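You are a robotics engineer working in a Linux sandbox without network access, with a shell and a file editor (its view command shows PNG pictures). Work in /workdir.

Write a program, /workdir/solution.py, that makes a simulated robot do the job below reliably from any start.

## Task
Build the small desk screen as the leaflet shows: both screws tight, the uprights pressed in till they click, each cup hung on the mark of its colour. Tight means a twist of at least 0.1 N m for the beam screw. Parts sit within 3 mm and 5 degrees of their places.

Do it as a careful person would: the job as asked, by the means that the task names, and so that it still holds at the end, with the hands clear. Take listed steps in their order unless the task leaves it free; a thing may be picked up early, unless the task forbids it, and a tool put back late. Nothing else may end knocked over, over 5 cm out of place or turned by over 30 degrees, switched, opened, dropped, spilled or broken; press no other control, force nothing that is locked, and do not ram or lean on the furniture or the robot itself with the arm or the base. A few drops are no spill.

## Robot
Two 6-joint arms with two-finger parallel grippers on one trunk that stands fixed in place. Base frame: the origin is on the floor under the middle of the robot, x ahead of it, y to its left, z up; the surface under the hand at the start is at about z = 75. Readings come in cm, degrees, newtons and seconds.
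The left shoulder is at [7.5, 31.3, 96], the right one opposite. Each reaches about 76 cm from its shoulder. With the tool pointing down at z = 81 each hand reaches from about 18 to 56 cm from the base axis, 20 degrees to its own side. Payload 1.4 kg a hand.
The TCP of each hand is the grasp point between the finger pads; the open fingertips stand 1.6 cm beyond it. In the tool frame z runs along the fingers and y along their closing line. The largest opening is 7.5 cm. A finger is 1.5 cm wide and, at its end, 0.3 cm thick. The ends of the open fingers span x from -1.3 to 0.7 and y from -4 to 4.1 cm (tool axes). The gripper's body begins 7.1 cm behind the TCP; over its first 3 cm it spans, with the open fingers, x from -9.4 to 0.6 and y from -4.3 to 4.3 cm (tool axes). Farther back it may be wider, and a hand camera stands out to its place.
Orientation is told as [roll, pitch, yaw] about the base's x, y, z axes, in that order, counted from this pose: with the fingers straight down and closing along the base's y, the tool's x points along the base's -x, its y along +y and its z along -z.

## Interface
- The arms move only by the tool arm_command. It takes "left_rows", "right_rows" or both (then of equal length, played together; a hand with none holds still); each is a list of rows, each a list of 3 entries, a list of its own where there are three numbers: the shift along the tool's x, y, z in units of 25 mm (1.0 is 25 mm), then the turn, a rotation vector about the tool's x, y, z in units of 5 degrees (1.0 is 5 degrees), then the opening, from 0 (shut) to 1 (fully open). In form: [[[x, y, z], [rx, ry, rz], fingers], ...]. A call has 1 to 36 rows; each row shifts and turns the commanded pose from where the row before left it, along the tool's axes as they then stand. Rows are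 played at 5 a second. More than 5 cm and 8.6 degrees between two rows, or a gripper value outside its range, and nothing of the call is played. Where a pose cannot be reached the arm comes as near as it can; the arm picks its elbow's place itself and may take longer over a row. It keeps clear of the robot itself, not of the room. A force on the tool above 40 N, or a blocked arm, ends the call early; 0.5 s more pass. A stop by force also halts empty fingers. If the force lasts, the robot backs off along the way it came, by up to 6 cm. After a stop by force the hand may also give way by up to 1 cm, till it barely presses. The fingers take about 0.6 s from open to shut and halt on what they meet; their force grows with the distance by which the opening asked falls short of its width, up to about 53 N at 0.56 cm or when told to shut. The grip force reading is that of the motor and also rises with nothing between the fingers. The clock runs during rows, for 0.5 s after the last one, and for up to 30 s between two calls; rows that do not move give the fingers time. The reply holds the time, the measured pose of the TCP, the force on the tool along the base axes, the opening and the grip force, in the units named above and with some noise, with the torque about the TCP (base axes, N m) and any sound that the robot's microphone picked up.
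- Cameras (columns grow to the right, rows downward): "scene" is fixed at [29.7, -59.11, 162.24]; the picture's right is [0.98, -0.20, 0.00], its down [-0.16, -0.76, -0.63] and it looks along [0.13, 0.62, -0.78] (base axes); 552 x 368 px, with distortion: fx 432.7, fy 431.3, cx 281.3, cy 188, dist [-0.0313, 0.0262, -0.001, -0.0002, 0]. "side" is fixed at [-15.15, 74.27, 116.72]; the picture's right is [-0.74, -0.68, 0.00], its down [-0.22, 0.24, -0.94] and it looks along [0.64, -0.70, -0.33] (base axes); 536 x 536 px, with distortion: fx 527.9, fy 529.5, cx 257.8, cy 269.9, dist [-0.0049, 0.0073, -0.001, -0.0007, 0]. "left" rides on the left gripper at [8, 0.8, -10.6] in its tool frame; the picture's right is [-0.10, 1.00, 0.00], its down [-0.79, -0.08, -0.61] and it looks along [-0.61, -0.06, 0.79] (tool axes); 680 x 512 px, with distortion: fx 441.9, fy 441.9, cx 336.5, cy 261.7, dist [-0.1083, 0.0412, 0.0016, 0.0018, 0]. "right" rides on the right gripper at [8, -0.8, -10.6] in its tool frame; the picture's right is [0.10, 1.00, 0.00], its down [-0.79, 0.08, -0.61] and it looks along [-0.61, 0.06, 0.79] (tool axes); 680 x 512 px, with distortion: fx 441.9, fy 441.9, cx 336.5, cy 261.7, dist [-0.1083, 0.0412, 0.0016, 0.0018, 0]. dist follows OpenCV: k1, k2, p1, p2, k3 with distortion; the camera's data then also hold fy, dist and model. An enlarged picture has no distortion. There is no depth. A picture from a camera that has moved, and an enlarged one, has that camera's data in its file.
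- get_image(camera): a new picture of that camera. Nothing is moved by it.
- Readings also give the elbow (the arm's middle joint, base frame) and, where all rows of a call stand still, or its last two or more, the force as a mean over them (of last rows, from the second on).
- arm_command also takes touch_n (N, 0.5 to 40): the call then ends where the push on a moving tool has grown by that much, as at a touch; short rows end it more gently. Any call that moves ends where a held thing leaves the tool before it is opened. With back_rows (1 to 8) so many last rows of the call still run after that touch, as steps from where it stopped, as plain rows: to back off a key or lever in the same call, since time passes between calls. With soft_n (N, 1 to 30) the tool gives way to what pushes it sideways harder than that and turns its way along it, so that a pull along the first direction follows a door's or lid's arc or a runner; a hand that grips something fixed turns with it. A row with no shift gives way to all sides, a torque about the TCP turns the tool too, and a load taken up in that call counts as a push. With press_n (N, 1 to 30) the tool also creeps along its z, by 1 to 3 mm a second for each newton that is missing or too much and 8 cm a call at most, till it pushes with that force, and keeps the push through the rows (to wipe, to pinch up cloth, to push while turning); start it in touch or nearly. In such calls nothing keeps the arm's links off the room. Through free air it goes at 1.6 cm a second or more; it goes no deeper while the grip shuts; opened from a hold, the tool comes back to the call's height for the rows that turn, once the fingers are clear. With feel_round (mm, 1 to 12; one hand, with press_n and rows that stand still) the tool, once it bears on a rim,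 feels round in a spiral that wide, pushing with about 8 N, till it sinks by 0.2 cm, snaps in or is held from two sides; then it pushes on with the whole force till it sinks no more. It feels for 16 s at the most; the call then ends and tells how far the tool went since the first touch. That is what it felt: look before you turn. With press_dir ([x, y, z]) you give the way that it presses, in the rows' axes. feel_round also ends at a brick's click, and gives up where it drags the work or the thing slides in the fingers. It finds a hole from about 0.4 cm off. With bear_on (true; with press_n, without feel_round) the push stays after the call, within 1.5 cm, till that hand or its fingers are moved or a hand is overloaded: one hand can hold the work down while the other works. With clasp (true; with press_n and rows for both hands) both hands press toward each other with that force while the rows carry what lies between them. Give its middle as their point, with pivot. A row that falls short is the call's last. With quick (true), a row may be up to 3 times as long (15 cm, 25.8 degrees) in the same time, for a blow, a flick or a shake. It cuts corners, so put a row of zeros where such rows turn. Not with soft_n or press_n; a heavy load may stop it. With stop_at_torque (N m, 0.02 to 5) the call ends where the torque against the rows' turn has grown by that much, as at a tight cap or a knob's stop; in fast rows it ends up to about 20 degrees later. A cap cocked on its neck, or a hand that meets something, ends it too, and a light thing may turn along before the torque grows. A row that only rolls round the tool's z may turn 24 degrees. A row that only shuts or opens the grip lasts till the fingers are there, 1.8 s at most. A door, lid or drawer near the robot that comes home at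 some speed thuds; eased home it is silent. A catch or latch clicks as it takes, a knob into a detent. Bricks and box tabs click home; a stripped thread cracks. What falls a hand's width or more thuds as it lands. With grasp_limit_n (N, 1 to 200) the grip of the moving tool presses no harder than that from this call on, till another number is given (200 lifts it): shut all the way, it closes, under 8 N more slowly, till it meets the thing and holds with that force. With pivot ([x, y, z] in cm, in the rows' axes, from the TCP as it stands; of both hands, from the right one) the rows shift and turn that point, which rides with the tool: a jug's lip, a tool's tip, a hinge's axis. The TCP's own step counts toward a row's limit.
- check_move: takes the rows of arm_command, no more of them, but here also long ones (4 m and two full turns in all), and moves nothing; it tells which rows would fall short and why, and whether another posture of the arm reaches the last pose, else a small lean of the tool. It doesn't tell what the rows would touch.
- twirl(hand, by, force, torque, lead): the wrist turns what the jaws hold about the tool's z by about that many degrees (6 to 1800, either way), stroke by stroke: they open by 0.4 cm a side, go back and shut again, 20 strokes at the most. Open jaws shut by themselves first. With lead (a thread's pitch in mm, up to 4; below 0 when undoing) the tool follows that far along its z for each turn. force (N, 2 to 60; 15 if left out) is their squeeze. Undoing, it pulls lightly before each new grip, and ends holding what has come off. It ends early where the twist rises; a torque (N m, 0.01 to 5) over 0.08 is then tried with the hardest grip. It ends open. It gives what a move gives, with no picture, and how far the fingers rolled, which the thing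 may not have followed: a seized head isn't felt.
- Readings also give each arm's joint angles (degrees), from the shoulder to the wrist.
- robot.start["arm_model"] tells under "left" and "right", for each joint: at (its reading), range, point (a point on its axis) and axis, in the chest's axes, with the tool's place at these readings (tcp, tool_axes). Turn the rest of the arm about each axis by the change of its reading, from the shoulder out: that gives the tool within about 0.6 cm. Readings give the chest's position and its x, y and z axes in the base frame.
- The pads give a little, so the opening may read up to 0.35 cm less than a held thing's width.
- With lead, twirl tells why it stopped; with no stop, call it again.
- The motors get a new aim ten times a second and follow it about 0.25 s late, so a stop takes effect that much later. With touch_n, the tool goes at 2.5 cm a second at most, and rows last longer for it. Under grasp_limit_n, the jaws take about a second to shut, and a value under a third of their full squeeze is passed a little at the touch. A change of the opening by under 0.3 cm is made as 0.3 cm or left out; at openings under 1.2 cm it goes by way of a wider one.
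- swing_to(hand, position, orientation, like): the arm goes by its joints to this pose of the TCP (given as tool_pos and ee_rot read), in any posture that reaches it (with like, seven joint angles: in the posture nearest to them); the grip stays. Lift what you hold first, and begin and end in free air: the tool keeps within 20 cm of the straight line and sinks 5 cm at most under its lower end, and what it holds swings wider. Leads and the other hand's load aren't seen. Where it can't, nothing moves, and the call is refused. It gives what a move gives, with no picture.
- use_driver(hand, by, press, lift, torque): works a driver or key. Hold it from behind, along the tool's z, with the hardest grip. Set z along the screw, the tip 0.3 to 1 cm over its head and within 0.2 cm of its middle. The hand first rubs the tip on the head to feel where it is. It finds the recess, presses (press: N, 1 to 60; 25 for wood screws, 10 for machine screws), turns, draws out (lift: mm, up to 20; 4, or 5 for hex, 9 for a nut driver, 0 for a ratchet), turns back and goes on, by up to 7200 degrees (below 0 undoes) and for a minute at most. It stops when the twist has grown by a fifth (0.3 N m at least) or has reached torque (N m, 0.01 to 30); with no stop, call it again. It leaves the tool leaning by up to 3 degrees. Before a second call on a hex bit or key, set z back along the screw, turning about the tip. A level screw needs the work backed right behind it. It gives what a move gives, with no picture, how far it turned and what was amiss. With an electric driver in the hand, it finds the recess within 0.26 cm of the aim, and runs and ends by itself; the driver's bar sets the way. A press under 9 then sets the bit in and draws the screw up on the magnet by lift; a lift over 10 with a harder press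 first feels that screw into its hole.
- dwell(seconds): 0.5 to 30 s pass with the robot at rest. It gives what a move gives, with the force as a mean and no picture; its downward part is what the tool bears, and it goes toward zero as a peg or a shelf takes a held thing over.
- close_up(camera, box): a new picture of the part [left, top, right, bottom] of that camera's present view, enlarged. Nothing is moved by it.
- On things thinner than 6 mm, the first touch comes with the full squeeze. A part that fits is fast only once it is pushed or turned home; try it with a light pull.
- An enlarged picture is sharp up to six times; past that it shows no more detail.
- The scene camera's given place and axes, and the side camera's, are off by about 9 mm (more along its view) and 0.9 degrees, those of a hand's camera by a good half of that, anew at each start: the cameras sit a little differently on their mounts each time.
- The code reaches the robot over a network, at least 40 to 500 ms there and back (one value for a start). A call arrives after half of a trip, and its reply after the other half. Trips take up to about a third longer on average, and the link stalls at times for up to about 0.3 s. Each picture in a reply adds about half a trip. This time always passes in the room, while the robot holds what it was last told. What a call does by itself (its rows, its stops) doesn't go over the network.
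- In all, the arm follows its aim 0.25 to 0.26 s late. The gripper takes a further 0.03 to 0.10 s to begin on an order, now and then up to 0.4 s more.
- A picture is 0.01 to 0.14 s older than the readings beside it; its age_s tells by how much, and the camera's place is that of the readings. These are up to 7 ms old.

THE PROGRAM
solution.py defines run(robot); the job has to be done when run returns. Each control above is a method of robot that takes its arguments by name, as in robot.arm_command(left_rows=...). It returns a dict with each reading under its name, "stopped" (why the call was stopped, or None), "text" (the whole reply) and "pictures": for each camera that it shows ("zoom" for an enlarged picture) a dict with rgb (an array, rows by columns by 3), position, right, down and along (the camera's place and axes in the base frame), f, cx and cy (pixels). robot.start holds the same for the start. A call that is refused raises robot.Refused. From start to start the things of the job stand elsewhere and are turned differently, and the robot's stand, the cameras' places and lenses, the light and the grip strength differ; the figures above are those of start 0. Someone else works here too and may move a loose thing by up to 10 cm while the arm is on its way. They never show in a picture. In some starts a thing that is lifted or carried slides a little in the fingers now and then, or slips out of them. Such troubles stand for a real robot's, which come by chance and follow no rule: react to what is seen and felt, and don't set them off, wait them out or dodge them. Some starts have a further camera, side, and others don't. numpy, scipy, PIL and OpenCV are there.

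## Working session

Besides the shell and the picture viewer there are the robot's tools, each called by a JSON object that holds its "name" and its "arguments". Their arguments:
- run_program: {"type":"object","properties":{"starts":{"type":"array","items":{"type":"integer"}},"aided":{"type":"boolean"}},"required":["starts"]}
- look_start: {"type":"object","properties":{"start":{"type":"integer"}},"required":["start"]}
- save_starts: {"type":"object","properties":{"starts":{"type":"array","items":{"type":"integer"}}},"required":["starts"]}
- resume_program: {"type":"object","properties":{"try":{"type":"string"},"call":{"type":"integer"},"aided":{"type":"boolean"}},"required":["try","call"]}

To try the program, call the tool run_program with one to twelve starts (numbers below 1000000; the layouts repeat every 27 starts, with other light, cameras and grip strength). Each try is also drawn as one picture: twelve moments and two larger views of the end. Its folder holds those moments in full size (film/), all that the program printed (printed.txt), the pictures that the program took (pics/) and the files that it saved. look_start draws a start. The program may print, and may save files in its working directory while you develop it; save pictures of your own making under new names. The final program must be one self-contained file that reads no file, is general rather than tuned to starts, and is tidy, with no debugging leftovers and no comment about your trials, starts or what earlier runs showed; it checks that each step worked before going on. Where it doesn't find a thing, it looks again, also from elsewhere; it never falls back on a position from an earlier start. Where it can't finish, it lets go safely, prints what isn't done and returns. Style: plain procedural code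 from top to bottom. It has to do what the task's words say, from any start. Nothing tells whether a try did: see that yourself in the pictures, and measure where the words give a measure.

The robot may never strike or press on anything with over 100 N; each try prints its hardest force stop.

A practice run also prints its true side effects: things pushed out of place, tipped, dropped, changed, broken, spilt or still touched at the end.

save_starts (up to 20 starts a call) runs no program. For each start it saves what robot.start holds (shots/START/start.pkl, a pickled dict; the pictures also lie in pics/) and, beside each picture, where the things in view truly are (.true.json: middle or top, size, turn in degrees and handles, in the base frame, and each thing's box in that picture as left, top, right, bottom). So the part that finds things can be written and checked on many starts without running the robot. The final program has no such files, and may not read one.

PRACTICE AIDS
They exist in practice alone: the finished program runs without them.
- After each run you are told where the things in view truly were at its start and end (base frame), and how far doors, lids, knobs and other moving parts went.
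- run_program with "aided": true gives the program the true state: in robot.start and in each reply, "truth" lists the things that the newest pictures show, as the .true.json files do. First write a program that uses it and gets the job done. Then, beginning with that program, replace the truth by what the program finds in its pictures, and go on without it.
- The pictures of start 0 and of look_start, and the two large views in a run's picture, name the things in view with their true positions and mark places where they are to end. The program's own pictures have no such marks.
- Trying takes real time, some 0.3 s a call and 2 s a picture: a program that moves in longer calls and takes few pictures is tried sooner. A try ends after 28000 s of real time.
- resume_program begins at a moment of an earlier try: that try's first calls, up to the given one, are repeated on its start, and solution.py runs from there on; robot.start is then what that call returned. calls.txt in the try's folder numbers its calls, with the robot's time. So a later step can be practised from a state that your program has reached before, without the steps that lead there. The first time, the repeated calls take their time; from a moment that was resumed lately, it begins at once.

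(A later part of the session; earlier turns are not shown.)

```bash
cd /workdir/dev; cat handle.py
```

```text
from grasp import *
# ---------------------------------------------------------------- taking and setting down

GENTLE = {"slat": 30, "cup": 25}
PINCH_ROOM = np.array([0.2, 0.12, 0.12, 2, 2, 2])


def neighbours(name):
    """The things on the table nearest to this one, which steady the camera's pose in a picture of it."""
    others = [other for other in riders_of(None) if other != name]
    return sorted(others, key=lambda other: np.linalg.norm((where(name) - where(other))[:3, 3]))[:3]


def go_home(robot, hand):
    home = HOME + [35 * SIDE[hand], 0, 0, 0, 0, 0]
    return joint_distance(ARM[hand]["read"], home) < 3 or travel(robot, hand, home)


def tool_for(name, place):
    """The pose of the tool at which the part that it holds is at this place in the room."""
    return place @ inverse(PLACE[name])


def small_spot(name):
    return [(where(name)[:3, 3], 2.5)] if name in SCREWS else []


def is_there(robot, hand, name):
    """Look whether a thing is still where it was, and learn its place more exactly."""
    view = take_view(robot, hand)
    views = [view] + take_close_views(robot, hand, view, small_spot(name))
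    for other in neighbours(name):
        follow(hand, views, other, 0.65, other == CARRIER[name])
    loosen(name, [0.05, 0.05, 0.02, 2 if name in SLATS else 0.2, 0.1, 0.3])
    share = follow(hand, views, name, 0.63 if name in CUPS else 0.55, True)
    show(hand, views)  #dbg
    trace("  is there", name, share)  #dbg
    return share > 0


def draw_back(robot, hand):
    glide(robot, hand, way_out(hand, where(hand), ARM[hand]["width"], surroundings(hand)), 0.6)


def inspect(robot, name):
    """Look at a thing from up to two good viewpoints; tells whether it is there."""
    points = apply(where(name), 1.15 * outer_points(name))
    for across in (None, RANDOM.normal(size=3)):
        hand = nearer_hand(points.mean(0))
        goal = viewpoint(hand, points[RANDOM.integers(len(points), size=24)], (20, 55), 50, across=across, skip=[name])
        if goal is not None and travel(robot, hand, goal) and is_there(robot, hand, name):
            return True
    return False


def relocate(robot, name):
    """Make sure where a thing is that was not seen in its place; tells whether it is known again."""
    if CARRIER[name] in HANDS:
        return still_held(robot, CARRIER[name], name)
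    for thing in (CARRIER[name], name):
        if thing and not inspect(robot, thing):
            return find_again(robot, thing)
    return True


def reach_for(robot, name, grasp):
    """Bring the open fingers round a thing; tells whether that went as planned."""
    hand, tool, opening = grasp["hand"], grasp["tool"], opening_for(grasp["width"])
    if CARRIER[name] != OTHER[hand]:
        go_home(robot, OTHER[hand])
    before = where(name)
    above = gap(before @ tool, way_out(hand, before @ tool, opening, surroundings(hand)))
    ARM[hand]["grip"] = opening
    if not travel_to(robot, hand, before @ tool @ nudge(above)):
        return False
    for part in (1, 0.3):
        if part < 1 or np.linalg.norm(gap(where(hand), where(name) @ tool @ nudge(above))[:3]) > 1.5:
            glide(robot, hand, where(name) @ tool @ nudge(above * part))
        if not is_there(robot, hand, name):
            glide(robot, hand, where(name) @ tool @ nudge(above))
            relocate(robot, name)
            return False
    glide(robot, hand, shift(z=0.15) @ where(name) @ tool, 0.5)
    settle(robot, hand, where(name) @ tool, np.eye(4), PINCH_ROOM * (0.4 if name in SCREWS else 1))
    return True


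def let_go(robot, hand, name, carrier):
    """Open the fingers and draw the hand away."""
    relax(robot, hand)
    if CARRIER[name] == hand:
        attach(name, carrier)
    set_grip(robot, hand, opening_for(ARM[hand]["held"]), grasp_limit_n=200)
    draw_back(robot, hand)


def grip(robot, name, grasp):
    """Shut the fingers on a thing; tells whether they stopped at its width."""
    hand = grasp["hand"]
    set_grip(robot, hand, 0, grasp_limit_n=GENTLE.get(kind_of(name), 200))
    play(robot, hand, [ARM[hand]["aim"]] * 3)
    ARM[hand].update(held=grasp["width"], dropped=False)
    trace("  gripped", name, ARM[hand]["width"], grasp["width"], gap(where(name) @ grasp["tool"], where(hand)))  #dbg
    return abs(ARM[hand]["width"] - grasp["width"] + 0.15) < 0.5


def still_held(robot, hand, name):
    """Check that a part is in the hand yet, and search for it if it has slipped out."""
    if not ARM[hand]["dropped"] and ARM[hand]["width"] > ARM[hand]["held"] - 0.7:
        return True
    trace("DROPPED", name, ARM[hand]["width"], where(name)[:3, 3], truth_list())  #dbg
    checkpoint("dropped_" + name)  #dbg
    take_aim(robot, hand)
    find_again(robot, name)
    return False


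def take(robot, name, grasp, lift=4):
    """Pick a part up, or take it from the other hand; tells whether it is in the hand."""
    hand, giver = grasp["hand"], CARRIER[name]
    ARM[hand]["missed"].append(where(name) @ grasp["tool"])
    if not reach_for(robot, name, grasp):
        return False
    if not grip(robot, name, grasp):
        let_go(robot, hand, name, None)
        relocate(robot, name)
        return False
    ARM[hand]["missed"].pop()
    attach(name, hand)
    loosen(name, [0.12, 0.12, 0.08, 3 if name in SLATS else 1.5, 1.5, 1.5])
    if name in SLATS:
        suppose(name, hand, inverse(grasp["tool"]), [9, 0.1, 9, 0.7, 90, 0.5])
    if giver in HANDS:
        let_go(robot, giver, name, hand)
        go_home(robot, giver)
    else:
        glide(robot, hand, shift(z=1.5) @ where(hand), 0.4)
        glide(robot, hand, shift(z=lift - 1.5) @ where(hand), 0.6)
    if not still_held(robot, hand, name):
        return False
    look(robot, hand, [name], small_spot(name))
    trace("  in hand", name, gap(inverse(grasp["tool"]), PLACE[name]), ARM[hand]["width"])  #dbg
    return True


def carry(robot, hand, name, place):
    """Carry the part in the hand through free air to this place; tells whether it got there."""
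    for _ in range(3):
        arrived = travel_to(robot, hand, tool_for(name, place))
        if not still_held(robot, hand, name):
            return False
        loosen_grip(name, 0.12, 1)
        if arrived:
            return True
    return False


def set_down(robot, hand, name, place):
    """Carry a part to a place on the table and leave it there."""
    if not carry(robot, hand, name, shift(z=3) @ place):
        return False
    look(robot, hand, [name])
    glide(robot, hand, tool_for(name, shift(z=-0.3) @ place), 0.4)
    let_go(robot, hand, name, None)
    loosen(name, [0.3, 0.3, 0.3, 2, 2, 2])
    suppose(name, None, place, np.where(np.tile(abs(place[2, :3]) > 0.9, 2), [0.01] * 3 + [90] * 3, [9] * 3 + [0.02] * 3))
    return is_there(robot, hand, name) or relocate(robot, name)


def put_aside(robot, hand):
    """Put down whatever the hand still holds, at the nearest free place that it reaches, and the right way up if it rests so."""
    name = held_by(hand)
    if not name:
        return
    standing = [shift(z=TABLE - SHAPES[name]["edges"][:, 2].min())]
    for ways in (lying_ways(name), standing)[::1 if name in SCREWS + UPRIGHTS else -1]:
        poses, cost = (column[:1500] for column in free_places(name, ways, surroundings(None, [name, "table"])))
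        ease = tool_ease(hand, poses @ inverse(PLACE[name]), ARM[hand]["held"], surroundings(hand), ROUGH)
        for choice in np.argsort(cost - 2 * np.minimum(ease, 6))[:3]:
            if ease[choice] > 0:
                set_down(robot, hand, name, poses[choice])
            if not held_by(hand):
                return


def pass_over(robot, name, place, needs):
    """Lift a fallen part with one hand and take it from there with the other; gives that hand's grasp if it worked."""
    plans = [plan for plan in (choose_meeting(hand, name, place, needs) for hand in HANDS) if plan]
    if not plans:
        return None
    giving, taking = max(plans, key=lambda plan: plan[0]["appeal"])
    if take(robot, name, giving) and carry(robot, giving["hand"], name, giving["goal"]):
        look(robot, giving["hand"], [name])
        for _ in range(2):
            if CARRIER.get(name) == giving["hand"] and take(robot, name, taking):
                return taking
    put_aside(robot, giving["hand"])
    return None


def pick_up(robot, name, place, needs, lift=4):
    """Take a part in a way that suits the place that it is to go to; gives the grasp if it worked."""
    grasp = best_grasp(name, place @ likenesses(name), needs)
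    if grasp["appeal"] < HOPELESS:
        return pass_over(robot, name, place, needs) if has_fallen(name) else None
    return grasp if take(robot, name, grasp, lift) else None


def move_part(robot, name, place):
    """Bring a part to another place on the table; tells whether it is there."""
    grasp = pick_up(robot, name, place, ROUGH)
    moved = bool(grasp) and set_down(robot, grasp["hand"], name, grasp["goal"])
    for hand in HANDS:
        put_aside(robot, hand)
    return moved
```

```bash
cd /workdir/dev; cat grasp.py
```

```text
from survey import *
# ---------------------------------------------------------------- choosing how to hold a part

WORKABLE, COMFORTABLE, HOPELESS = 1.0, 4.0, -15.0
ROUGH, FINE_BEND = (4, 0), 60
PARKING = np.array([[20.5, -50], [66, 64]])
MEETING = np.array([[26, -25, 84], [56, 25, 112]])


def grasp_pose(point, heading, lean):
    """The tool at a point of a part, closing across the heading and leaning so that the fingers point along it."""
    return shift(*point) @ spin(Z, heading) @ spin(Y, -lean) @ pose(DOWN)


def tip_depth(lean):
    """How far the lowest corner of the fingers lies below the TCP."""
    return 1.65 * np.cos(np.radians(lean)) + 0.72 * abs(np.sin(np.radians(lean)))


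def has_fallen(name):
    return tilt_of(where(name)) > 20


def body_of(name):
    """Two opposite corners of the plain block by which a part can be pinched."""
    if name in CUPS:
        half, length, top = CUPS[name]
        return (-half, -length, 0), (half, length - HOOK, top - 0.4)
    return ((-1.39, -1.05, 0), (1.39, 1.05, 14)) if name in UPRIGHTS else SHAPES[name]["solids"][0][:2]


def rescue_grasps(name):
    """Ways to pinch a fallen part from above, across each of its level sides that fits between the fingers."""
    turns = [spin(X, 90), spin(X, -90), spin(X, 180), spin(Y, 90), spin(Y, -90)]
    level = max(turns, key=lambda T: T[2, :3] @ where(name)[2, :3])
    corners, ways = apply(level, body_of(name)), []
    size = np.ptp(corners, axis=0)
    for heading, lean, along in product(range(0, 360, 90), range(-50, 51, 10), (-1, -0.5, 0, 0.5, 1)):
        length, width, _ = abs(turn(Z, heading) @ size)
        height = max(tip_depth(lean) + 0.25, size[2] / 2 + 0.3) - size[2] / 2
        point = corners.mean(0) + turn(Z, heading) @ (along * min(length / 4, 3), 0, height)
        if width < 6:
            ways.append((inverse(level) @ grasp_pose(point, heading, lean), round(width, 2), 2 + abs(lean) / 30 + abs(along)))
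    return ways


def grasps_of(name):
    """Ways to hold a part, each as the tool's pose on it, the width between the fingers and how much it is disliked."""
    kind, ways = kind_of(name), rescue_grasps(name) if has_fallen(name) else []
    if kind == "foot":
        for heading, lean in product(range(0, 360, 10), range(0, 51, 5)):
            ways.append((grasp_pose((STUD, 0, tip_depth(lean) + 1.3), heading, lean) @ shift(0.3), 1.2, lean / 20))
    if kind == "spacer":
        for heading, lean, back in product(range(0, 360, 10), range(0, 56, 5), (0, 0.6)):
            point = turn(Z, heading) @ (-back - 0.8 * np.sin(np.radians(lean)), 0, tip_depth(lean) + 0.4 + lean / 60)
            ways.append((grasp_pose(point, heading, lean), 5.2, lean / 12 + 4 * back))
    if kind == "screw":
        for heading, lean in product(range(0, 360, 10), (0, 8, 16)):
            point = turn(Z, heading) @ (-1.5 * np.sin(np.radians(lean)), 0, 1.65 * np.cos(np.radians(lean)) - 0.1)
            ways.append((grasp_pose(point, heading, lean), 1.1, lean / 3))
    if kind == "upright":
        for heading, lean, height in product((0, 180), range(-20, 61, 10), (7, 8.5, 10, 12)):
            ways.append((grasp_pose((0, 0, height), heading, lean), 2.05, abs(lean) / 20 + height / 5))
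    if kind in ("beam", "rail", "slat"):
        width, spare, far = {"beam": (4.0, 0.35, 2), "rail": (2.2, 0.25, 6), "slat": (1.2, 1.4, 6)}[kind]
        for heading, lean, along in product((0, 180), range(-30, 41, 5), range(-far, far + 1, 2)):
            ways.append((grasp_pose((along, 0, tip_depth(lean) + spare), heading, lean), width, abs(lean) / 15 + 3 * abs(along) / far))
    if kind == "cup":
        half, length, top = CUPS[name]
        for heading, lean, depth in product((0, 180), range(-50, 51, 10), (0.3, 1.3)):
            ways.append((grasp_pose((0, -HOOK / 2, top - 0.4 - depth), heading + 90, lean), 2 * half, abs(lean) / 20))
            ways.append((grasp_pose((0, 0.14 - length, top - 0.4 - depth), heading, lean), 0.28, 1 + abs(lean) / 20))
    return np.array([way[0] for way in ways]), np.array([way[1] for way in ways]), np.array([way[2] for way in ways])


def likenesses(name, step=10):
    """The turns of a part that leave it looking the same; a round one is turned by steps."""
    return np.array([spin(Z, angle) for angle in range(0, 360, SHAPES[name]["period"] or step)])


def opening_for(width):
    return min(OPEN, width + 1.4 + width / 12)


def joint_ease(hand, tools, needs):
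    """The joint readings at each of many tool poses, and how good the room of the joints is there and higher up.

    The needs are that rise and the bend of the elbow; a straighter arm follows small orders badly.
    """
    rise, bend = needs
    (reads, room), (raised, raised_room) = reading_for(hand, tools), reading_for(hand, shift(z=rise) @ tools)
    room = np.minimum(room, raised_room + 2)
    most = np.clip(8 - (bend - np.minimum(reads, raised)[..., 2]) / 3, 1.5, 8)
    return reads, np.minimum(room / 2 - 4 * np.maximum(5 - room, 0), most)


def tool_ease(hand, tools, widths, groups, needs):
    """How easy each of many tool poses is, for the joints and for the distance from things."""
    reads, ease = joint_ease(hand, tools, needs)
    widths = np.broadcast_to(widths, ease.shape)
    for width in np.unique(widths[ease > -8]):
        these = (ease > -8) & (widths == width)
        ease[these] += 20 * np.minimum(clearance(hand, reads[these], opening_for(width), groups, others=[]) - 0.05, 0)
    return ease


def appeal(ease, dislike):
    return ease - dislike - np.maximum(COMFORTABLE - ease, 0) - 30 * (ease < WORKABLE)


def choose_grasp(hand, name, goals, needs, skip=()):
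    """The best way for a hand to take a part that is to end at one of the goals."""
    tools, widths, dislike = grasps_of(name)
    for missed in ARM[hand]["missed"]:
        apart = inverse(missed) @ where(name) @ tools
        dislike = dislike + 4 * ((np.linalg.norm(apart[:, :3, 3], axis=1) < 3) & (np.trace(apart, 0, 1, 2) > 3.9))
    first = tool_ease(hand, where(name) @ tools, widths, surroundings(hand, skip), ROUGH)
    good = np.argsort(-appeal(first, dislike))[:max(12, 600 // len(goals))]
    second = tool_ease(hand, goals[:, None] @ tools[good], widths[good], surroundings(hand, [name, *skip]), needs)
    appeals = appeal(np.minimum(first[good], second), dislike[good])
    goal, way = np.unravel_index(np.argmax(appeals + 0.2 * (first[good] + second)), appeals.shape)
    trace("  grasp", hand, name, "appeal", appeals[goal, way], first[good[way]], second[goal, way], "at", tools[good[way]][:3, 3], "lean", tilt_of(tools[good[way]] @ pose(DOWN)), widths[good[way]], "elbow", [reading_for(hand, shift(z=up) @ goals[goal] @ tools[good[way]])[0][2] for up in (0, needs[0])])  #dbg
    return {"hand": hand, "tool": tools[good[way]], "width": widths[good[way]], "goal": goals[goal], "appeal": appeals[goal, way]}


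def best_grasp(name, goals, needs):
    return max((choose_grasp(hand, name, goals, needs) for hand in HANDS), key=lambda grasp: grasp["appeal"])


def free_places(name, ways, groups, swept=None, count=40000):
    """Places on the table where a part may be put down, clear of things and of the swept spheres, and how much each is disliked."""
    cells = np.stack(np.meshgrid(*(np.arange(low, high) for low, high in PARKING.T), TABLE + np.array([1, 5]), indexing="ij"), -1)
    space = np.min([thing_distance(cells, *group) for group in groups], 0)
    if swept:
        space = np.minimum(space, sphere_distance(cells, swept[0][::3], swept[1][::3]) - 1)
    space = np.pad(space.min(2), 1)
    here, points = where(name), outer_points(name)
    places = np.c_[RANDOM.uniform(*PARKING, (count, 2)), RANDOM.normal(size=count) * RANDOM.choice([15, 120], count)]
    poses = flat_poses(places + [0, 0, yaw_of(here)]) @ np.array(ways)[RANDOM.integers(len(ways), size=count)]
    points = points[RANDOM.permutation(len(points))[:60]] @ poses[:, :2, :3].swapaxes(1, 2) + poses[:, None, :2, 3]
    index = np.clip(points - PARKING[0] + 1.5, 0, np.array(space.shape) - 1).astype(int)
    nearest = space[index[..., 0], index[..., 1]].min(1)
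    cost = np.hypot(*(places[:, :2] - here[:2, 3]).T) / 30 + np.maximum(5 - nearest, 0) + np.maximum(23 - points[..., 0].min(1), 0) / 2
    free = np.flatnonzero(nearest > 2)
    return poses[free], cost[free]


def handy_grasps(hand, name, place, groups, needs, turns):
    """Some good grasps of a part at this place, the more varied if it has fallen, and the same for each of its turns.

    They are given as tool poses, widths, dislikes and ease.
    """
    tools, widths, dislike = grasps_of(name)
    ease = tool_ease(hand, place @ tools, widths, groups, needs)
    good, count = np.flatnonzero(ease > WORKABLE), 40 if has_fallen(name) else 10
    good = good[np.argsort(RANDOM.normal(size=len(good)) * count / 20 - appeal(ease, dislike)[good])[:count]]
    return np.reshape(turns[:, None] @ tools[good], (-1, 4, 4)), *(np.tile(column[good], len(turns)) for column in (widths, dislike, ease))


def leg_appeal(poses, ways, groups=None):
    """For each of these poses of a part, the appeal of the best of the grasps of each hand, among these things if given."""
    appeals = [np.full(len(poses), -35.0)]
    for hand, (tools, widths, dislike, ease) in ways.items():
        if len(tools):
            tools = poses[:, None] @ tools
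            too_flat = tools[..., 2, 2] > -0.55
            here = tool_ease(hand, tools, widths, groups, ROUGH) if groups else joint_ease(hand, tools, ROUGH)[1] - 30 * too_flat
            appeals.append(appeal(np.minimum(here, ease), dislike).max(1))
    return np.max(appeals, 0)


def choose_stopover(name, ways, seat, needs, swept=None, ahead=()):
    """A place on the table to which a part can be brought now, and from which it can later go to its seat, and its appeal.

    By that time the groups of solids ahead stand on the table, too.
    """
    now, later = surroundings(None, [name]), surroundings(None, [name]) + list(ahead)
    poses, cost = (column[:2500] for column in free_places(name, ways, surroundings(None, [name, "table"]) + list(ahead), swept))
    if not len(poses):
        return None, -99
    turns = likenesses(name, 90)
    fetching = {hand: handy_grasps(hand, name, where(name), surroundings(hand), ROUGH, turns) for hand in HANDS}
    seating = {hand: handy_grasps(hand, name, seat, surroundings(hand, list(PLACE) if ahead else [name]), needs, turns) for hand in HANDS}
    best = np.argsort(cost + RANDOM.uniform(0, 5, len(cost)) - leg_appeal(poses, fetching) - leg_appeal(poses, seating))[:100]
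    first, second = leg_appeal(poses[best], fetching, now), leg_appeal(poses[best], seating, later)
    choice = np.argmax(first + second - cost[best])
    trace("  stopover", name, poses[best[choice]][:3, 3], yaw_of(poses[best[choice]]), "appeal", min(first[choice], second[choice]), first[choice], second[choice], "cost", cost[best[choice]], len(poses))  #dbg
    return poses[best[choice]], min(first[choice], second[choice])


def fitting_pairs(first, second):
    """The pairs of grasps, one from each of two lists, that leave room for both hands."""
    hands = [[[column[:HAND_SPHERES] for column in body_spheres([tool] * 7, opening_for(width))] for tool, width in zip(*ways[:2])]
             for ways in (first, second)]
    points, radii = (np.array(column) for column in zip(*hands[1]))
    return np.argwhere([(sphere_distance(points, *spheres) - radii).min(1) > 1.2 for spheres in hands[0]])


def meeting_clearance(name, meeting, grasps):
    """How near the arms come to things and to each other while both have their fingers round a part at this pose."""
    reads = {grasp["hand"]: reading_for(grasp["hand"], meeting @ grasp["tool"])[0] for grasp in grasps}
    nearest = []
    for hand, tool, width in ((grasp["hand"], grasp["tool"], opening_for(grasp["width"])) for grasp in grasps):
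        load = apply(inverse(tool), outer_points(name))
        nearest += [clearance(hand, reads[hand][None], width, surroundings(hand, [name]), load, [])[0] - 2.5,
                    clearance(hand, reads[hand][None], width, [], None, [reads[OTHER[hand]]])[0]]
    return min(nearest)


def choose_meeting(giver, name, seat, needs, count=60000):
    """How a hand can lift a fallen part and pass it to the other, which takes it as the seat demands.

    Gives the two grasps, the first with the part's pose in the air as its goal, or None.
    """
    taker, turns = OTHER[giver], likenesses(name, 90)
    giving = handy_grasps(giver, name, where(name), surroundings(giver), ROUGH, turns[:1])
    taking = handy_grasps(taker, name, seat, surroundings(taker, [name]) + [(seat, SHAPES[name]["solids"])], needs, turns)
    pairs = fitting_pairs(giving, taking) if len(giving[0]) and len(taking[0]) else []
    if not len(pairs):
        return None
    reads = np.c_[SIDE[giver] * RANDOM.uniform(-70, 0, count), RANDOM.uniform(LOWEST + 12, HIGHEST - 12, (count, 6))[:, 1:]]
    tools = link_frames(giver, reads)[6]
    tools = tools[((tools[:, :3, 3] > MEETING[0]) & (tools[:, :3, 3] < MEETING[1])).all(1)].repeat(5, 0)
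    first, second = pairs[RANDOM.integers(len(pairs), size=len(tools))].T
    poses = tools @ np.linalg.inv(giving[0][first])
    ease = [joint_ease(giver, tools, ROUGH)[1], joint_ease(taker, poses @ taking[0][second], ROUGH)[1], giving[3][first], taking[3][second]]
    appeals = appeal(np.min(ease, 0), (giving[2][first] + taking[2][second]) / 2)
    trace("  meetings", len(pairs), (appeals > HOPELESS).sum(), (appeals > 0).sum())  #dbg
    best = np.argsort(poses[:, 2, 3] / 10 + RANDOM.normal(size=len(poses)) - appeals)[:2000]
    load = outer_points(name)[::3] @ poses[best, :3, :3].swapaxes(1, 2) + poses[best, None, :3, 3]
    clear = np.min([thing_distance(load, *group).min(1) for group in surroundings(None, [name])], 0) > 3
    for k in best[clear & (appeals[best] > HOPELESS)][:250]:
        goal = seat @ inverse(turns[second[k] * len(turns) // len(taking[0])])
        grasps = [{"hand": giver, "tool": giving[0][first[k]], "width": giving[1][first[k]], "goal": poses[k], "appeal": appeals[k]},
                  {"hand": taker, "tool": taking[0][second[k]], "width": taking[1][second[k]], "goal": goal}]
        if meeting_clearance(name, poses[k], grasps) > 0.1:
            trace("  meeting", giver, name, poses[k][:3, 3], appeals[k], [(grasp["tool"][:3, 3], grasp["width"]) for grasp in grasps])  #dbg
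            return grasps
    return None


def way_out(hand, tool, width, groups):
    """A pose some way up and back from this one that is clear of things, with a clear line and a view between the two."""
    ends = [shift(z=up) @ tool @ shift(z=-back) for up, back in product((0, 2, 4, 6, 8, 11), repeat=2) if 3 < up + back < 15]
    ways = [straight_way(hand, tool, end, 8) for end in ends]
    clear = clearance(hand, np.vstack([reads for reads, _ in ways]), width, groups).reshape(len(ends), 8)
    room = np.array([room.min() for _, room in ways])
    length = np.array([pose_distance(tool, end) for end in ends])
    merit = 8 * np.minimum(clear.min(1), 0.3) + 1.5 * np.minimum(clear[:, -1], 2.2) + np.minimum(room, 6) / 2 + np.minimum(room - 1, 0) * 3
    sight = np.array([apply(inverse(end @ ARM[hand]["mount"]), tool[:3, 3]) for end in ends])
    framed = (abs(sight[:, :2]) < sight[:, 2:] * [0.6, 0.45]).all(1)
    return ends[np.argmax(merit + 2.5 * framed - length / 10)]
```

```bash
cd /workdir/dev; cat plan.py build.py
```

```text
from move import *
# ---------------------------------------------------------------- keeping clear

FIXTURES = {}
SEARCHES = [(2.5, 8), (2.5, 14), (1.6, 8), (1.6, 14), (1.6, 28), (0.8, 10), (0.8, 20), (0.8, 30)]
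HOME = np.array([0, 0, 105, 65, 0, 0])


def outer_points(name):
    """Points on a thing's edges, about a centimetre apart."""
    points = SHAPES[name]["edges"][:, :3]
    return points[np.unique((points / 1.2).round(), axis=0, return_index=True)[1]]


def thing_distance(points, T, solids):
    """Distance of each point from a group of solids; far points get their distance from the box round it."""
    local = apply(inverse(T), points)
    low, high = np.min([solid[0] for solid in solids], 0), np.max([solid[1] for solid in solids], 0)
    distance = solid_distance(local, low, high, ())
    near = distance < 4
    distance[near] = np.min([solid_distance(local[near], *solid) for solid in solids], 0)
    return distance


def sphere_distance(points, centres, radii):
    flat = points.reshape(-1, 3)
    squares = (flat * flat).sum(1)[:, None] - 2 * flat @ centres.T + (centres * centres).sum(1)
    return (np.sqrt(np.maximum(squares, 0)) - radii).min(1).reshape(points.shape[:-1])


def surroundings(hand, skip=()):
    """What a hand has to keep clear of, as (pose, solids)."""
    groups = [(np.eye(4), [solid]) for key, solid in FURNITURE.items() if key not in skip]
    groups += [group for key, group in FIXTURES.items() if key not in skip]
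    return groups + [(where(name), SHAPES[name]["solids"]) for name in PLACE if name not in skip and not (hand and CARRIER[name] == hand)]


def clearance(hand, reads, width, groups, load=None, others=None):
    """For each set of readings, how near the arm and its load (points in the tool's axes) come to anything, its own links included."""
    frames = arm_frames(hand, reads)
    points, radii = body_spheres(frames, width)
    nearest = (np.linalg.norm(points[:, 30:50, None] - points[:, None, -4:], axis=-1) - radii[30:50, None] - radii[-4:]).min((1, 2)) - 1
    for refused in ARM[hand]["refused"]:
        nearest = np.minimum(nearest, joint_distance(reads, refused) / 2 - 2)
    if load is not None:
        load = load @ frames[6][:, :3, :3].transpose(0, 2, 1) + frames[6][:, None, :3, 3]
        nearest = np.minimum(nearest, (np.linalg.norm(load[:, ::3, None] - points[:, None, -11:], axis=-1) - radii[-11:]).min((1, 2)))
        points, radii = np.concatenate([points, load], 1), np.r_[radii, np.zeros(load.shape[1])]
    other = OTHER[hand]
    for read in [ARM[other]["read"]] if others is None else others:
        centres, sizes = body_spheres(arm_frames(other, read), ARM[other]["width"])
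        nearest = np.minimum(nearest, (sphere_distance(points, centres[::2], sizes[::2] + 1) - radii).min(1))
    for T, solids in groups:
        nearest = np.minimum(nearest, (thing_distance(points, T, solids) - radii).min(1))
    return nearest


def load_points(hand):
    name = held_by(hand)
    return apply(PLACE[name], outer_points(name)) if name else None


def joint_distance(a, b):
    return np.linalg.norm((a - b) * [0.8, 0.7, 0.6, 0.45, 0.45, 0.45], axis=-1)


def way_points(hand, start, goal, spread, count=300):
    """Joint readings scattered about the straight way between two: some with the arm folded otherwise, most with the tool shifted."""
    reads = start + np.clip(RANDOM.uniform(-0.15, 1.15, (count, 1)), 0, 1) * (goal - start)
    steps, some = RANDOM.normal(size=(count, 6)) * RANDOM.uniform(0.3, 1, (count, 1)) * spread, count * spread // 40
    folded = reads + steps + RANDOM.uniform(0, 1.1, (count, 1)) * (HOME - reads) * [0, 1, 1, 1, 1, 0]
    tools = arm_frames(hand, reads)[6]
    tools[:, :3, 3] += np.c_[steps[:, :2], 1.2 * abs(steps[:, 2])]
    tools[:, :3, :3] = Rotation.from_rotvec(steps[:, 3:] * [0.5, 0.5, 2], degrees=True).as_matrix() @ tools[:, :3, :3]
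    ends = arm_frames(hand, np.array([start, goal]))[6]
    exits = [shift(z=up) @ end @ shift(z=-back) for end in ends for up in (0, 4, 9, 15) for back in (0, 4, 9)]
    shifted, room = reading_for(hand, np.vstack([exits, tools[some:]]))
    return np.vstack([shifted[room > 1], np.clip(folded[:some], LOWEST + [4, 4, 25, 4, 4, 4], HIGHEST - 4)])


def find_way(hand, goal, margin, spread):
    """Corners of a path in joint space that keeps a margin from everything, save near its two ends, and keeps a load low."""
    start, groups, load = ARM[hand]["read"], surroundings(hand), load_points(hand)
    width = max(ARM[hand]["width"], ARM[hand]["grip"])
    ends = clearance(hand, np.array([start, goal]), width, groups, load) - 0.2

    def free(reads):
        needed = np.minimum(ends[0] + margin / 20 * joint_distance(reads, start), ends[1] + margin / 20 * joint_distance(reads, goal))
        return clearance(hand, reads, width, groups, load) >= np.minimum(needed, margin)

    def passable(a, b):
        reads = np.linspace(a, b, 3 + int(joint_distance(a, b) / 1.5))
        return free(reads[2::4]).all() and free(reads).all()

    def cut_corners(nodes):
        corner = next(k for k in range(len(nodes) - 1, 0, -1) if k == 1 or passable(nodes[0], nodes[k]))
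        return [nodes[0]] + (cut_corners(nodes[corner:]) if corner < len(nodes) - 1 else [nodes[corner]])

    trace("  margin", margin, ends) if margin < 2 else 0  #dbg
    if passable(start, goal):
        return [start, goal]
    nodes = way_points(hand, start, goal, spread)
    nodes = np.vstack([start, goal, nodes[free(nodes)]])
    lengths, heights = joint_distance(nodes[:, None], nodes[None]), arm_frames(hand, nodes)[6][:, 2, 3]
    above = np.maximum(heights - heights[:2].max(), 0) * (load is not None)
    near = lengths.argsort(1).argsort(1) < np.where(np.arange(len(nodes)) < 2, 100, 14)[:, None]
    a, b = np.nonzero(np.triu(near | near.T, 1))
    for part in (0.5, 0.2, 0.8):
        clear = free(nodes[a] + part * (nodes[b] - nodes[a]))
        a, b = a[clear], b[clear]
    cost, passed = np.full(lengths.shape, np.inf), set()
    cost[a, b] = cost[b, a] = (lengths[a, b] + 3) * (1 + (above[a] + above[b]) / 16)
    for _ in range(100):
        totals, before = dijkstra(cost, indices=0, return_predecessors=True)
        if np.isinf(totals[1]):
            break
        way = [1]
        while way[0]:
            way.insert(0, before[way[0]])
        for a, b in set(zip(way, way[1:])) - passed:
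            passed.add((a, b))
            if not passable(nodes[a], nodes[b]):
                cost[a, b] = cost[b, a] = np.inf
        if np.isfinite(cost[way[:-1], way[1:]]).all():
            trace("  way", spread, _, len(way), above[way].max())  #dbg
            return cut_corners(nodes[way])
    return None


def travel(robot, hand, goal):
    """Go through free air to these joint readings; tells whether the arm got there."""
    if ARM[hand]["lost"]:
        take_aim(robot, hand)
    corners = next((way for way in (find_way(hand, goal, *search) for search in SEARCHES) if way is not None), None)
    trace("  travel", hand, goal, "corners", None if corners is None else len(corners))  #dbg
    if corners is None:
        return False
    reads = []
    for a, b in zip(corners, corners[1:]):
        part = np.linspace(0, 1, 4 + int(joint_distance(a, b) / (2.2 if held_by(hand) else 3.2)))[1:, None]
        reads += list(a + (b - a) * (part - 0.8 * np.sin(2 * np.pi * part) / (2 * np.pi)))
    stopped = track(robot, hand, reads)["stopped"]
    if stopped == "out of reach":
        ARM[hand]["refused"].append(reads[min(joint_distance(np.array(reads), ARM[hand]["read"]).argmin() + 2, len(reads) - 1)])
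    take_aim(robot, hand)
    return not stopped


def travel_to(robot, hand, tool):
    """Go through free air to this pose of the tool, if it is within reach."""
    goal, room = reading_for(hand, tool)
    trace("OUT OF REACH", hand, goal, room) if room < 0 else 0  #dbg
    return room > 0 and travel(robot, hand, goal)
from screw import *
# ---------------------------------------------------------------- building the screen


def clicked(reply):
    return any(sound in line for line in reply["text"].split("\n") if line.startswith("heard") for sound in ("snap", "click"))


def push(robot, hand, force, point):
    """Push down with a point of the tool for a moment, and ease off again."""
    read = ARM[hand]["read"]
    rest, lead = rest_aim(hand, read), force_lead(hand, read, -force * Z, point)
    reply = play(robot, hand, [rest + part * lead for part in (0.3, 0.6, 0.85, 1, 1, 1, 1, 0.6, 0.3, 0)])
    trace("PUSH", force, reply[hand + "_ft_force"], ARM[hand]["read"] - read, clicked(reply))  #dbg
    return reply


def press_home(robot, hand, name):
    """Push the upright in the hand down its own axis, harder and harder, till it clicks."""
    return any(clicked(push(robot, hand, force, PLACE[name][:3, 3])) for force in range(14, 43, 4))


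def centre_cup(robot, hand, name, eyes):
    """Shift a cup that is hooked over the rail to the middle of its mark, and let it down there."""
    tip = shift(0, CUPS[name][1] - HOOK / 2, CUPS[name][2])
    for _ in range(4):
        settle(robot, hand, shift(z=0.25) @ seat_of(name) @ tip, PLACE[name] @ tip, [0.05, 0.15, 0.12, 2, 0.8, 2])
        dip(robot, hand, name, 0.05)
        watch(robot, name, eyes)
        if abs(gap(seat_of(name) @ tip, where(name) @ tip)[0]) < 0.1:
            break


def centre_screw(robot, hand, name, eyes):
    """Shift a screw that stands in the beam's hole to the axis of its stud; the beam comes along."""
    for _ in range(3):
        goal = where("foot") @ SEATS[name] @ shift(z=SCREW_START + 0.1)
        trace("CENTRE", gap(goal, where(name)), gap(where("foot") @ SEATS["beam"], where("beam")))  #dbg
        if np.linalg.norm(gap(goal, where(name))[:2]) < 0.08:
            break
        settle(robot, hand, goal, PLACE[name], [0.04, 0.04, 0.12, 2, 2, 90])
        loosen_flat("beam", 0.06, 0.3)
        watch(robot, name, eyes)


def suppose_seated(name, doubt):
    seat = inverse(where("foot")) @ seat_of(name) @ shift(z=SCREW_START * (name in SCREWS))
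    relabel(name, spin(Z, -gap(seat, PLACE[name])[5] * (name in SPACERS + SCREWS)))
    suppose(name, "foot", seat, doubt)


def is_seated(robot, name):
    """Look whether a part that was left in its seat sits right there; of them all, only a cup can have fallen out."""
    tips = apply(where(name), tips_of(name))
    points = [tip + offset for tip in tips for offset in 2.5 * np.array([X, -X, Y, -Y, Z])]
    span = np.linalg.norm(tips[0] - tips[-1])
    for hand in ("left", "right", "left"):
        go_home(robot, OTHER[hand])
        goal = viewpoint(hand, points, (18 + span / 2, 32 + span), 35, skip=[name], margin=2.5)
        if goal is not None and travel(robot, hand, goal) and watch(robot, name, [hand])["part"]:
            trace("CHECK", name, seat_miss(name), tip_misses(name))  #dbg
            room = np.array([1.5, 0.8, 0.6]) if name in SLATS else 0.35
            return (np.maximum(tip_misses(name), -tip_misses(name) * [1, 1, 0]) < room).all() and abs(seat_miss(name)[3:5]).max() < 5
    if name in CUPS:
        find_again(robot, name)
    return name not in CUPS


def put(robot, name):
    """Take a part and leave it in its seat; tells whether it is in."""
    if CARRIER[name] not in HANDS and not fetch(robot, name):
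        return False
    hand = CARRIER[name]
    eyes = present(robot, hand, name)
    if not eyes or not all(pass_gate(robot, hand, name, eyes, *gate) for gate in gates_of(name)):
        return False
    checkpoint("entered_" + name)  #dbg
    height = {"screw": SCREW_START + 0.1, "upright": 0.1, "cup": 0.5}.get(kind_of(name), 0)
    lower(robot, hand, name, eyes, height)
    if not still_held(robot, hand, name) or not is_down_to(name, height + 0.6):
        return False
    if name in CUPS:
        centre_cup(robot, hand, name, eyes)
    if name in SCREWS:
        centre_screw(robot, hand, name, eyes)
    if name in UPRIGHTS and not press_home(robot, hand, name):
        return False
    go_home(robot, OTHER[hand])
    let_go(robot, hand, name, "foot")
    loosen(name, [0.15, 0.15, 0.4, 2, 2, 2])
    after_contact(hand)
    suppose_seated(name, [0.03, 0.03, 0.1, 0.5, 0.5, 1] if name in SCREWS else [0.3, 0.15, 0.3, 1.5, 1, 1])
    if name in SCREWS:
        checkpoint("in_" + name)  #dbg
        return tighten(robot, hand, name)
    if not is_seated(robot, name) and name not in UPRIGHTS:
        return False
    if name not in CUPS:
        suppose_seated(name, [0.03, 0.03, 0.03, 0.15, 0.15, 0.7] if name in UPRIGHTS else [0.1, 0.07, 0.03, 0.3, 0.15, 0.3])
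    return True


def lift_out(robot, hand):
    """Raise a part that hasn't gone into its seat till it is clear of it."""
    name = held_by(hand)
    if "foot" in PLACE and np.linalg.norm(seat_miss(name)[:2]) < 5:
        glide(robot, hand, shift(z=max(entry_of(name) + 2 - tip_misses(name)[:, 2].min(), 0)) @ where(hand), 0.4)


def do_step(robot, name):
    """Fit one part, trying again where that fails, and with a fresh grasp every other time; tells whether it is in."""
    for attempt in range(6):
        if name not in PLACE or "foot" not in PLACE:
            break
        done = tighten(robot, "left", name) if name in SCREWS and CARRIER[name] == "foot" else put(robot, name)
        trace("PUT", name, done, [r for r in against_truth() if r[0] == name])  #dbg
        if done:
            return True
        if CARRIER.get(name) in HANDS:
            lift_out(robot, CARRIER[name])
            if attempt % 2 and name not in SCREWS + UPRIGHTS:
                put_aside(robot, CARRIER[name])
    return False


def build(robot, undone):
    """Do the steps in their order, and strike each from the list once it is done."""
    if not survey(robot):
        return
    checkpoint("survey")  #dbg
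    clear_the_way(robot)
    if not haul_foot(robot):
        return
    relocate(robot, "block")
    checkpoint("haul")  #dbg
    assemble(robot, undone)


def assemble(robot, undone):
    while undone:
        trace("=====", undone[0])  #dbg
        if not do_step(robot, undone[0]):
            break
        checkpoint("done_" + undone[0])  #dbg
        undone.pop(0)


def job(robot):
    undone = list(SEATS)
    begin_belief(robot.start)
    begin_driving(robot)
    try:
        build(robot, undone)
    except Exception as trouble:
        trace(__import__("traceback").format_exc())  #dbg
        print("Stopped by", repr(trouble))
    for hand in HANDS:
        put_aside(robot, hand)
        go_home(robot, hand)
    print("Not done: " + ", ".join(undone) if undone else "The desk screen is built.")
```

```bash
cd /workdir/dev; cat t59.py t58.py x4.py; cat devrun.py x1.py
```

```text
import sys
args=sys.argv[1:]; sys.argv=['x']
exec(open('/workdir/dev/dry.py').read().split("if __name__")[0])
def restore(path):
    st,cov,_=pickle.load(open(path,'rb')); COVER[:]=cov
    for k,v in st.items(): globals()[k].clear(); globals()[k].update(v)
setup(0); restore(f'/workdir/runs/{args[0]}/cp_fallen.pkl'); name=args[1].replace('_',' '); TRACE[:]=[sys.stdout]
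place,worth=choose_stopover(name,[shift(z=TABLE)],flat_pose(36,0,0,92),ROUGH)
for hand in HANDS:
    tools,widths,dis=grasps_of(name); e=tool_ease(hand,where(name)@tools,widths,surroundings(hand),ROUGH); j=joint_ease(hand,where(name)@tools,ROUGH)[1]
    print(hand,'workable',(e>1).sum(),'joints',(j>1).sum(),np.sort(e)[-5:],ARM[hand]['width'])
out=[]
def meeting_clearance(name, meeting, grasps):
    reads = {grasp["hand"]: reading_for(grasp["hand"], meeting @ grasp["tool"])[0] for grasp in grasps}
    nearest = []
    for hand, tool, width in ((grasp["hand"], grasp["tool"], opening_for(grasp["width"])) for grasp in grasps):
        load = apply(inverse(tool), outer_points(name))
        nearest += [clearance(hand, reads[hand][None], width, surroundings(hand, [name]), load, [])[0] - 2.5,
                    clearance(hand, reads[hand][None], width, [], None, [reads[OTHER[hand]]])[0]]
    out.append(nearest); return min(nearest)
for hand in HANDS:
    out.clear(); choose_meeting(hand,name,place,ROUGH)
    if out: print(hand,len(out),np.percentile(out,[10,50,90,100],axis=0))
"""dry test of recovery: t58.py layout name nways reps"""
import sys
args=sys.argv[1:]; sys.argv=['x']
exec(open('/workdir/dev/dry.py').read().split("if __name__")[0])
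rng=np.random.default_rng(int(args[0]))
for name in args[2:]:
    name=name.replace('_',' ')
    for wi in range(7):
      for rep in range(int(args[1])):
        load(int(args[0]),'done'); TRACE[:]=[open(f'/tmp/t58_{name[:4]}_{wi}.txt','w')]; S.update(t=0,pics=0,notes=[],step=name,seed=99)
        ways=lying_ways(name,True)
        if wi>=len(ways) or tilt_of(ways[wi])<20: continue
        order=list(SEATS); k=order.index(name)
        for h in HANDS: ARM[h]['read']=HOME+[35*SIDE[h],0,0,0,0,0]
        for i,n in enumerate(order):
            if i<k and CARRIER[n]!='foot': believe(n,'foot',SEATS[n],np.full(6,.05))
            if i>k and CARRIER[n]=='foot': forget(n)
        forget(name)
        for _ in range(500):
            T=flat_pose(rng.uniform(27,58),rng.uniform(-35,40),rng.uniform(-180,180),0)@ways[wi]
            if min(thing_distance(apply(T,outer_points(name)),*g).min() for g in surroundings(None,['table']))>0.8: break
        believe(name,None,T,np.full(6,.05)); t0=time.process_time()
        ok=do_step(None,name)
        tr=open(TRACE[0].name).read() if not TRACE[0].flush() else ''
        print(name,wi,T[:2,3],'OK' if ok else 'FAILED','meet' if '  meeting' in tr else '',f"t{S['t']:.0f} cpu{time.process_time()-t0:.0f}",' '.join(S['notes'])[:170],flush=True)
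CASES={0:('brown slat',X,40,1),1:('rail',X,85,5),2:('beam',X,85,4),3:('pen',X,-50,1),4:('pen',X,45,1),5:('note',Y,60,1),6:('upright 1',X,45,1),7:('spacer 1',X,80,2),8:('clip',X,75,1.5),9:('teal slat',X,-40,1)}
def which(robot):
    for s in CASES:
        if np.allclose(pickle.load(open(f'/workdir/shots/{s}/start.pkl','rb'))['left_tool_pos'],robot.start['left_tool_pos'],atol=0.2): return CASES[s]
def tip_over(robot,name,axis,angle,up):
    T=spin(axis,angle); way=shift(z=TABLE+up-apply(T,outer_points(name))[:,2].min())@T
    poses,cost=free_places(name,[way],surroundings(None,[name,'table']))
    poses=poses[np.argsort(cost+np.hypot(poses[:,0,3]-38,abs(poses[:,1,3])-25)/8)[:300]][::8]
    g=best_grasp(name,poses,(0,0)); hand=g['hand']
    if not(take(robot,name,g) and carry(robot,hand,name,g['goal'])): return False
    set_grip(robot,hand,7.5); draw_back(robot,hand); attach(name,hand); PLACE[name]=inverse(where(hand))@g['goal']; ARM[hand]['dropped']=True
    still_held(robot,hand,name); return name in PLACE
def body(robot):
    name,axis,angle,up=which(robot)
    begin_belief(robot.start); begin_driving(robot); survey(robot)
    if not tip_over(robot,name,axis,angle,up): trace('RESULT not found'); return
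    checkpoint('fallen')
    for attempt in range(3):
        if name not in PLACE or not has_fallen(name): break
        way=shift(z=TABLE-SHAPES[name]['edges'][:,2].min()+6*(name in UPRIGHTS))
        if name in UPRIGHTS:
            g=pick_up(robot,name,flat_pose(33,14,40,86),ROUGH); trace('RESULT upright',bool(g))
            if g: carry(robot,g['hand'],name,g['goal']); look(robot,g['hand'],[name]); break
            continue
        place,worth=choose_stopover(name,[way],flat_pose(36,0,0,92),ROUGH)
        trace('RESULT moved',move_part(robot,name,place))
    robot.get_image(camera='scene'); trace('RESULT',name,tilt_of(where(name)) if name in PLACE else None,[r for r in against_truth() if r[0]==name])
def run(robot): harness(robot,body)
from build import *
import pickle,time as _time,os,copy,traceback
DEV={'n':0,'t':0,'truth':{},'views':[],'pic':None,'draw':True,'log':[]}
KIND={'screen foot':('foot',2.4),'round spacer':('spacer',1.5),'short beam':('beam',1.2),'felt slat':('slat',2.2),'top rail':('rail',0.7),'grooved upright':('upright',6.75),'beam screw':('screw',-0.8),'fittings block':('block',1.1),'pen cup':('pen',4.4),'clip cup':('clip',2.7),'note cup':('note',3.4)}
class Proxy:
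    def __init__(s,r): s.r=r; s.start=r.start; s.Refused=r.Refused
    def __getattr__(s,n):
        def f(**k):
            DEV['n']+=1
            if DEV['t']>DEV.get('cap',4200): raise TimeoutError('cap')
            r=getattr(s.r,n)(**k); DEV['t']=r.get('time',DEV['t'])
            if r.get('truth'): DEV['truth']=r['truth']
            if r.get('pictures'): DEV['pic']=(DEV['n'],{kk:v for kk,v in list(r['pictures'].values())[0].items() if kk!='rgb'})
            extra=[l for l in r['text'].split('\n') if not l.startswith(('stops so far','time','left_','right_','chest','left joints','right joints','truth'))]
            if extra and n not in('get_image','close_up'): trace('REPLY',DEV['n'],n,' | '.join(extra)[:600])
            DEV['reply']=r
            DEV['log'].append((DEV['n'],n,{a:b for a,b in k.items() if 'rows' not in a},{a:b for a,b in r.items() if a not in('pictures','text','truth')},{h:ARM[h].get('aim') for h in ARM}))
            return r
        return f
def keep_view(hand): DEV['views'].append((hand,{h:(ARM[h]['read'].copy(),ARM[h]['width']) for h in HANDS},DEV['pic']))
def overlay(hand,view):
    im=view['smooth']; im=(255*(np.clip(im/np.percentile(im,99.5),0,1))**0.7).astype(np.uint8)[...,::-1].copy()
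    Ci=inverse(camera_pose(hand))
    for name in PLACE:
        T=Ci@where(name); e=visible_edges(view,SHAPES[name],T,[],spacing=7)
        if len(e['local'])==0: continue
        e=visible_edges(view,SHAPES[name],T,solids_in_view(hand,[name]),spacing=7)
        if len(e['local'])==0: continue
        at,n,_,_=edge_pixels(view,e,T); off,there,_=find_edges(view,at,n,2)
        for p,ok in zip(at,there&(abs(off)<1.3)): cv2.circle(im,(int(p[0]*8),int(p[1]*8)),7,(0,255,0) if ok else (0,0,255),-1,cv2.LINE_AA,3)
    return im
def show(hand,views):
    trace('  SHOW',DEV['n']-len(views)+1,hand,len(views),'t',DEV['t'])
    if DEV['draw']:
        for i,v in enumerate(views): cv2.imwrite(f"ov_{DEV['n']-len(views)+1+i:04d}_{hand}.jpg",overlay(hand,v))
def against_truth(things=None):
    things=things or DEV['truth']; things=things.get('things',things) if isinstance(things,dict) else things
    out=[]
    for name in PLACE:
        T=where(name); best=None
        for t in things:
            if t['name'] in KIND and KIND[t['name']][0] in name.split():
                d=apply(T,(0,0,KIND[t['name']][1]))-t['centre']
                if best is None or np.linalg.norm(d)<np.linalg.norm(best[0]): best=(d,wrap(yaw_of(T)-t['yaw'],SHAPES[name]['period'] or 1e-3),t['tilt'])
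        if best: out.append((name,)+best)
    return out
STATE=['ARM','PLACE','CARRIER','FIXTURES','NOTES']
def checkpoint(tag):
    trace('CHECKPOINT',tag,'call',DEV['n'],'t',DEV['t'],'cpu',_time.process_time())
    pickle.dump(({k:globals()[k] for k in STATE if k in globals()},COVER,DEV['n']),open(f'cp_{tag}.pkl','wb'))
def restore(path):
    st,cov,DEV['n']=pickle.load(open(path,'rb')); COVER[:]=cov
    for k,v in st.items():
        if k in STATE: globals()[k].clear(); globals()[k].update(v)
    for h in ARM: ARM[h].setdefault('lost',False); ARM[h].setdefault('dropped',False); ARM[h].setdefault('held',0); ARM[h].setdefault('refused',[]); ARM[h].setdefault('missed',[])
def harness(robot,body):
    TRACE.append(open('trace.txt','w')); robot=Proxy(robot); cv2.setNumThreads(1)
    try: body(robot)
    except Exception: trace(traceback.format_exc()); print(traceback.format_exc()[-700:])
    finally:
        pickle.dump((DEV['views'],DEV['log']),open('log.pkl','wb')); trace('END calls',DEV['n'],'t',DEV['t'],'cpu',_time.process_time())
def truth_list():
    t=DEV['truth']; return t.get('things',t) if isinstance(t,dict) else t
def final_truth(robot):
    things={}
    for cam in ('scene','left','right'):
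        robot.get_image(camera=cam)
        for t in truth_list(): things[(t['name'],tuple(t['centre']))]=t
    foot=[t for t in things.values() if t['name']=='screen foot']
    if foot:
        F=flat_pose(*foot[0]['centre'][:2],foot[0]['yaw'])
        trace('FINAL',[(t['name'].split()[0],apply(inverse(F),t['centre']),t['tilt']) for t in things.values() if t['name'] in KIND and t['centre'][2]>77.25 and t is not foot[0]])
def screws_truth():
    return [(x['centre'][2],x['yaw']) for x in truth_list() if x['name']=='beam screw' and x['centre'][2]>79]
def body(robot):
    job(robot); final_truth(robot)
def run(robot): harness(robot,body)
```

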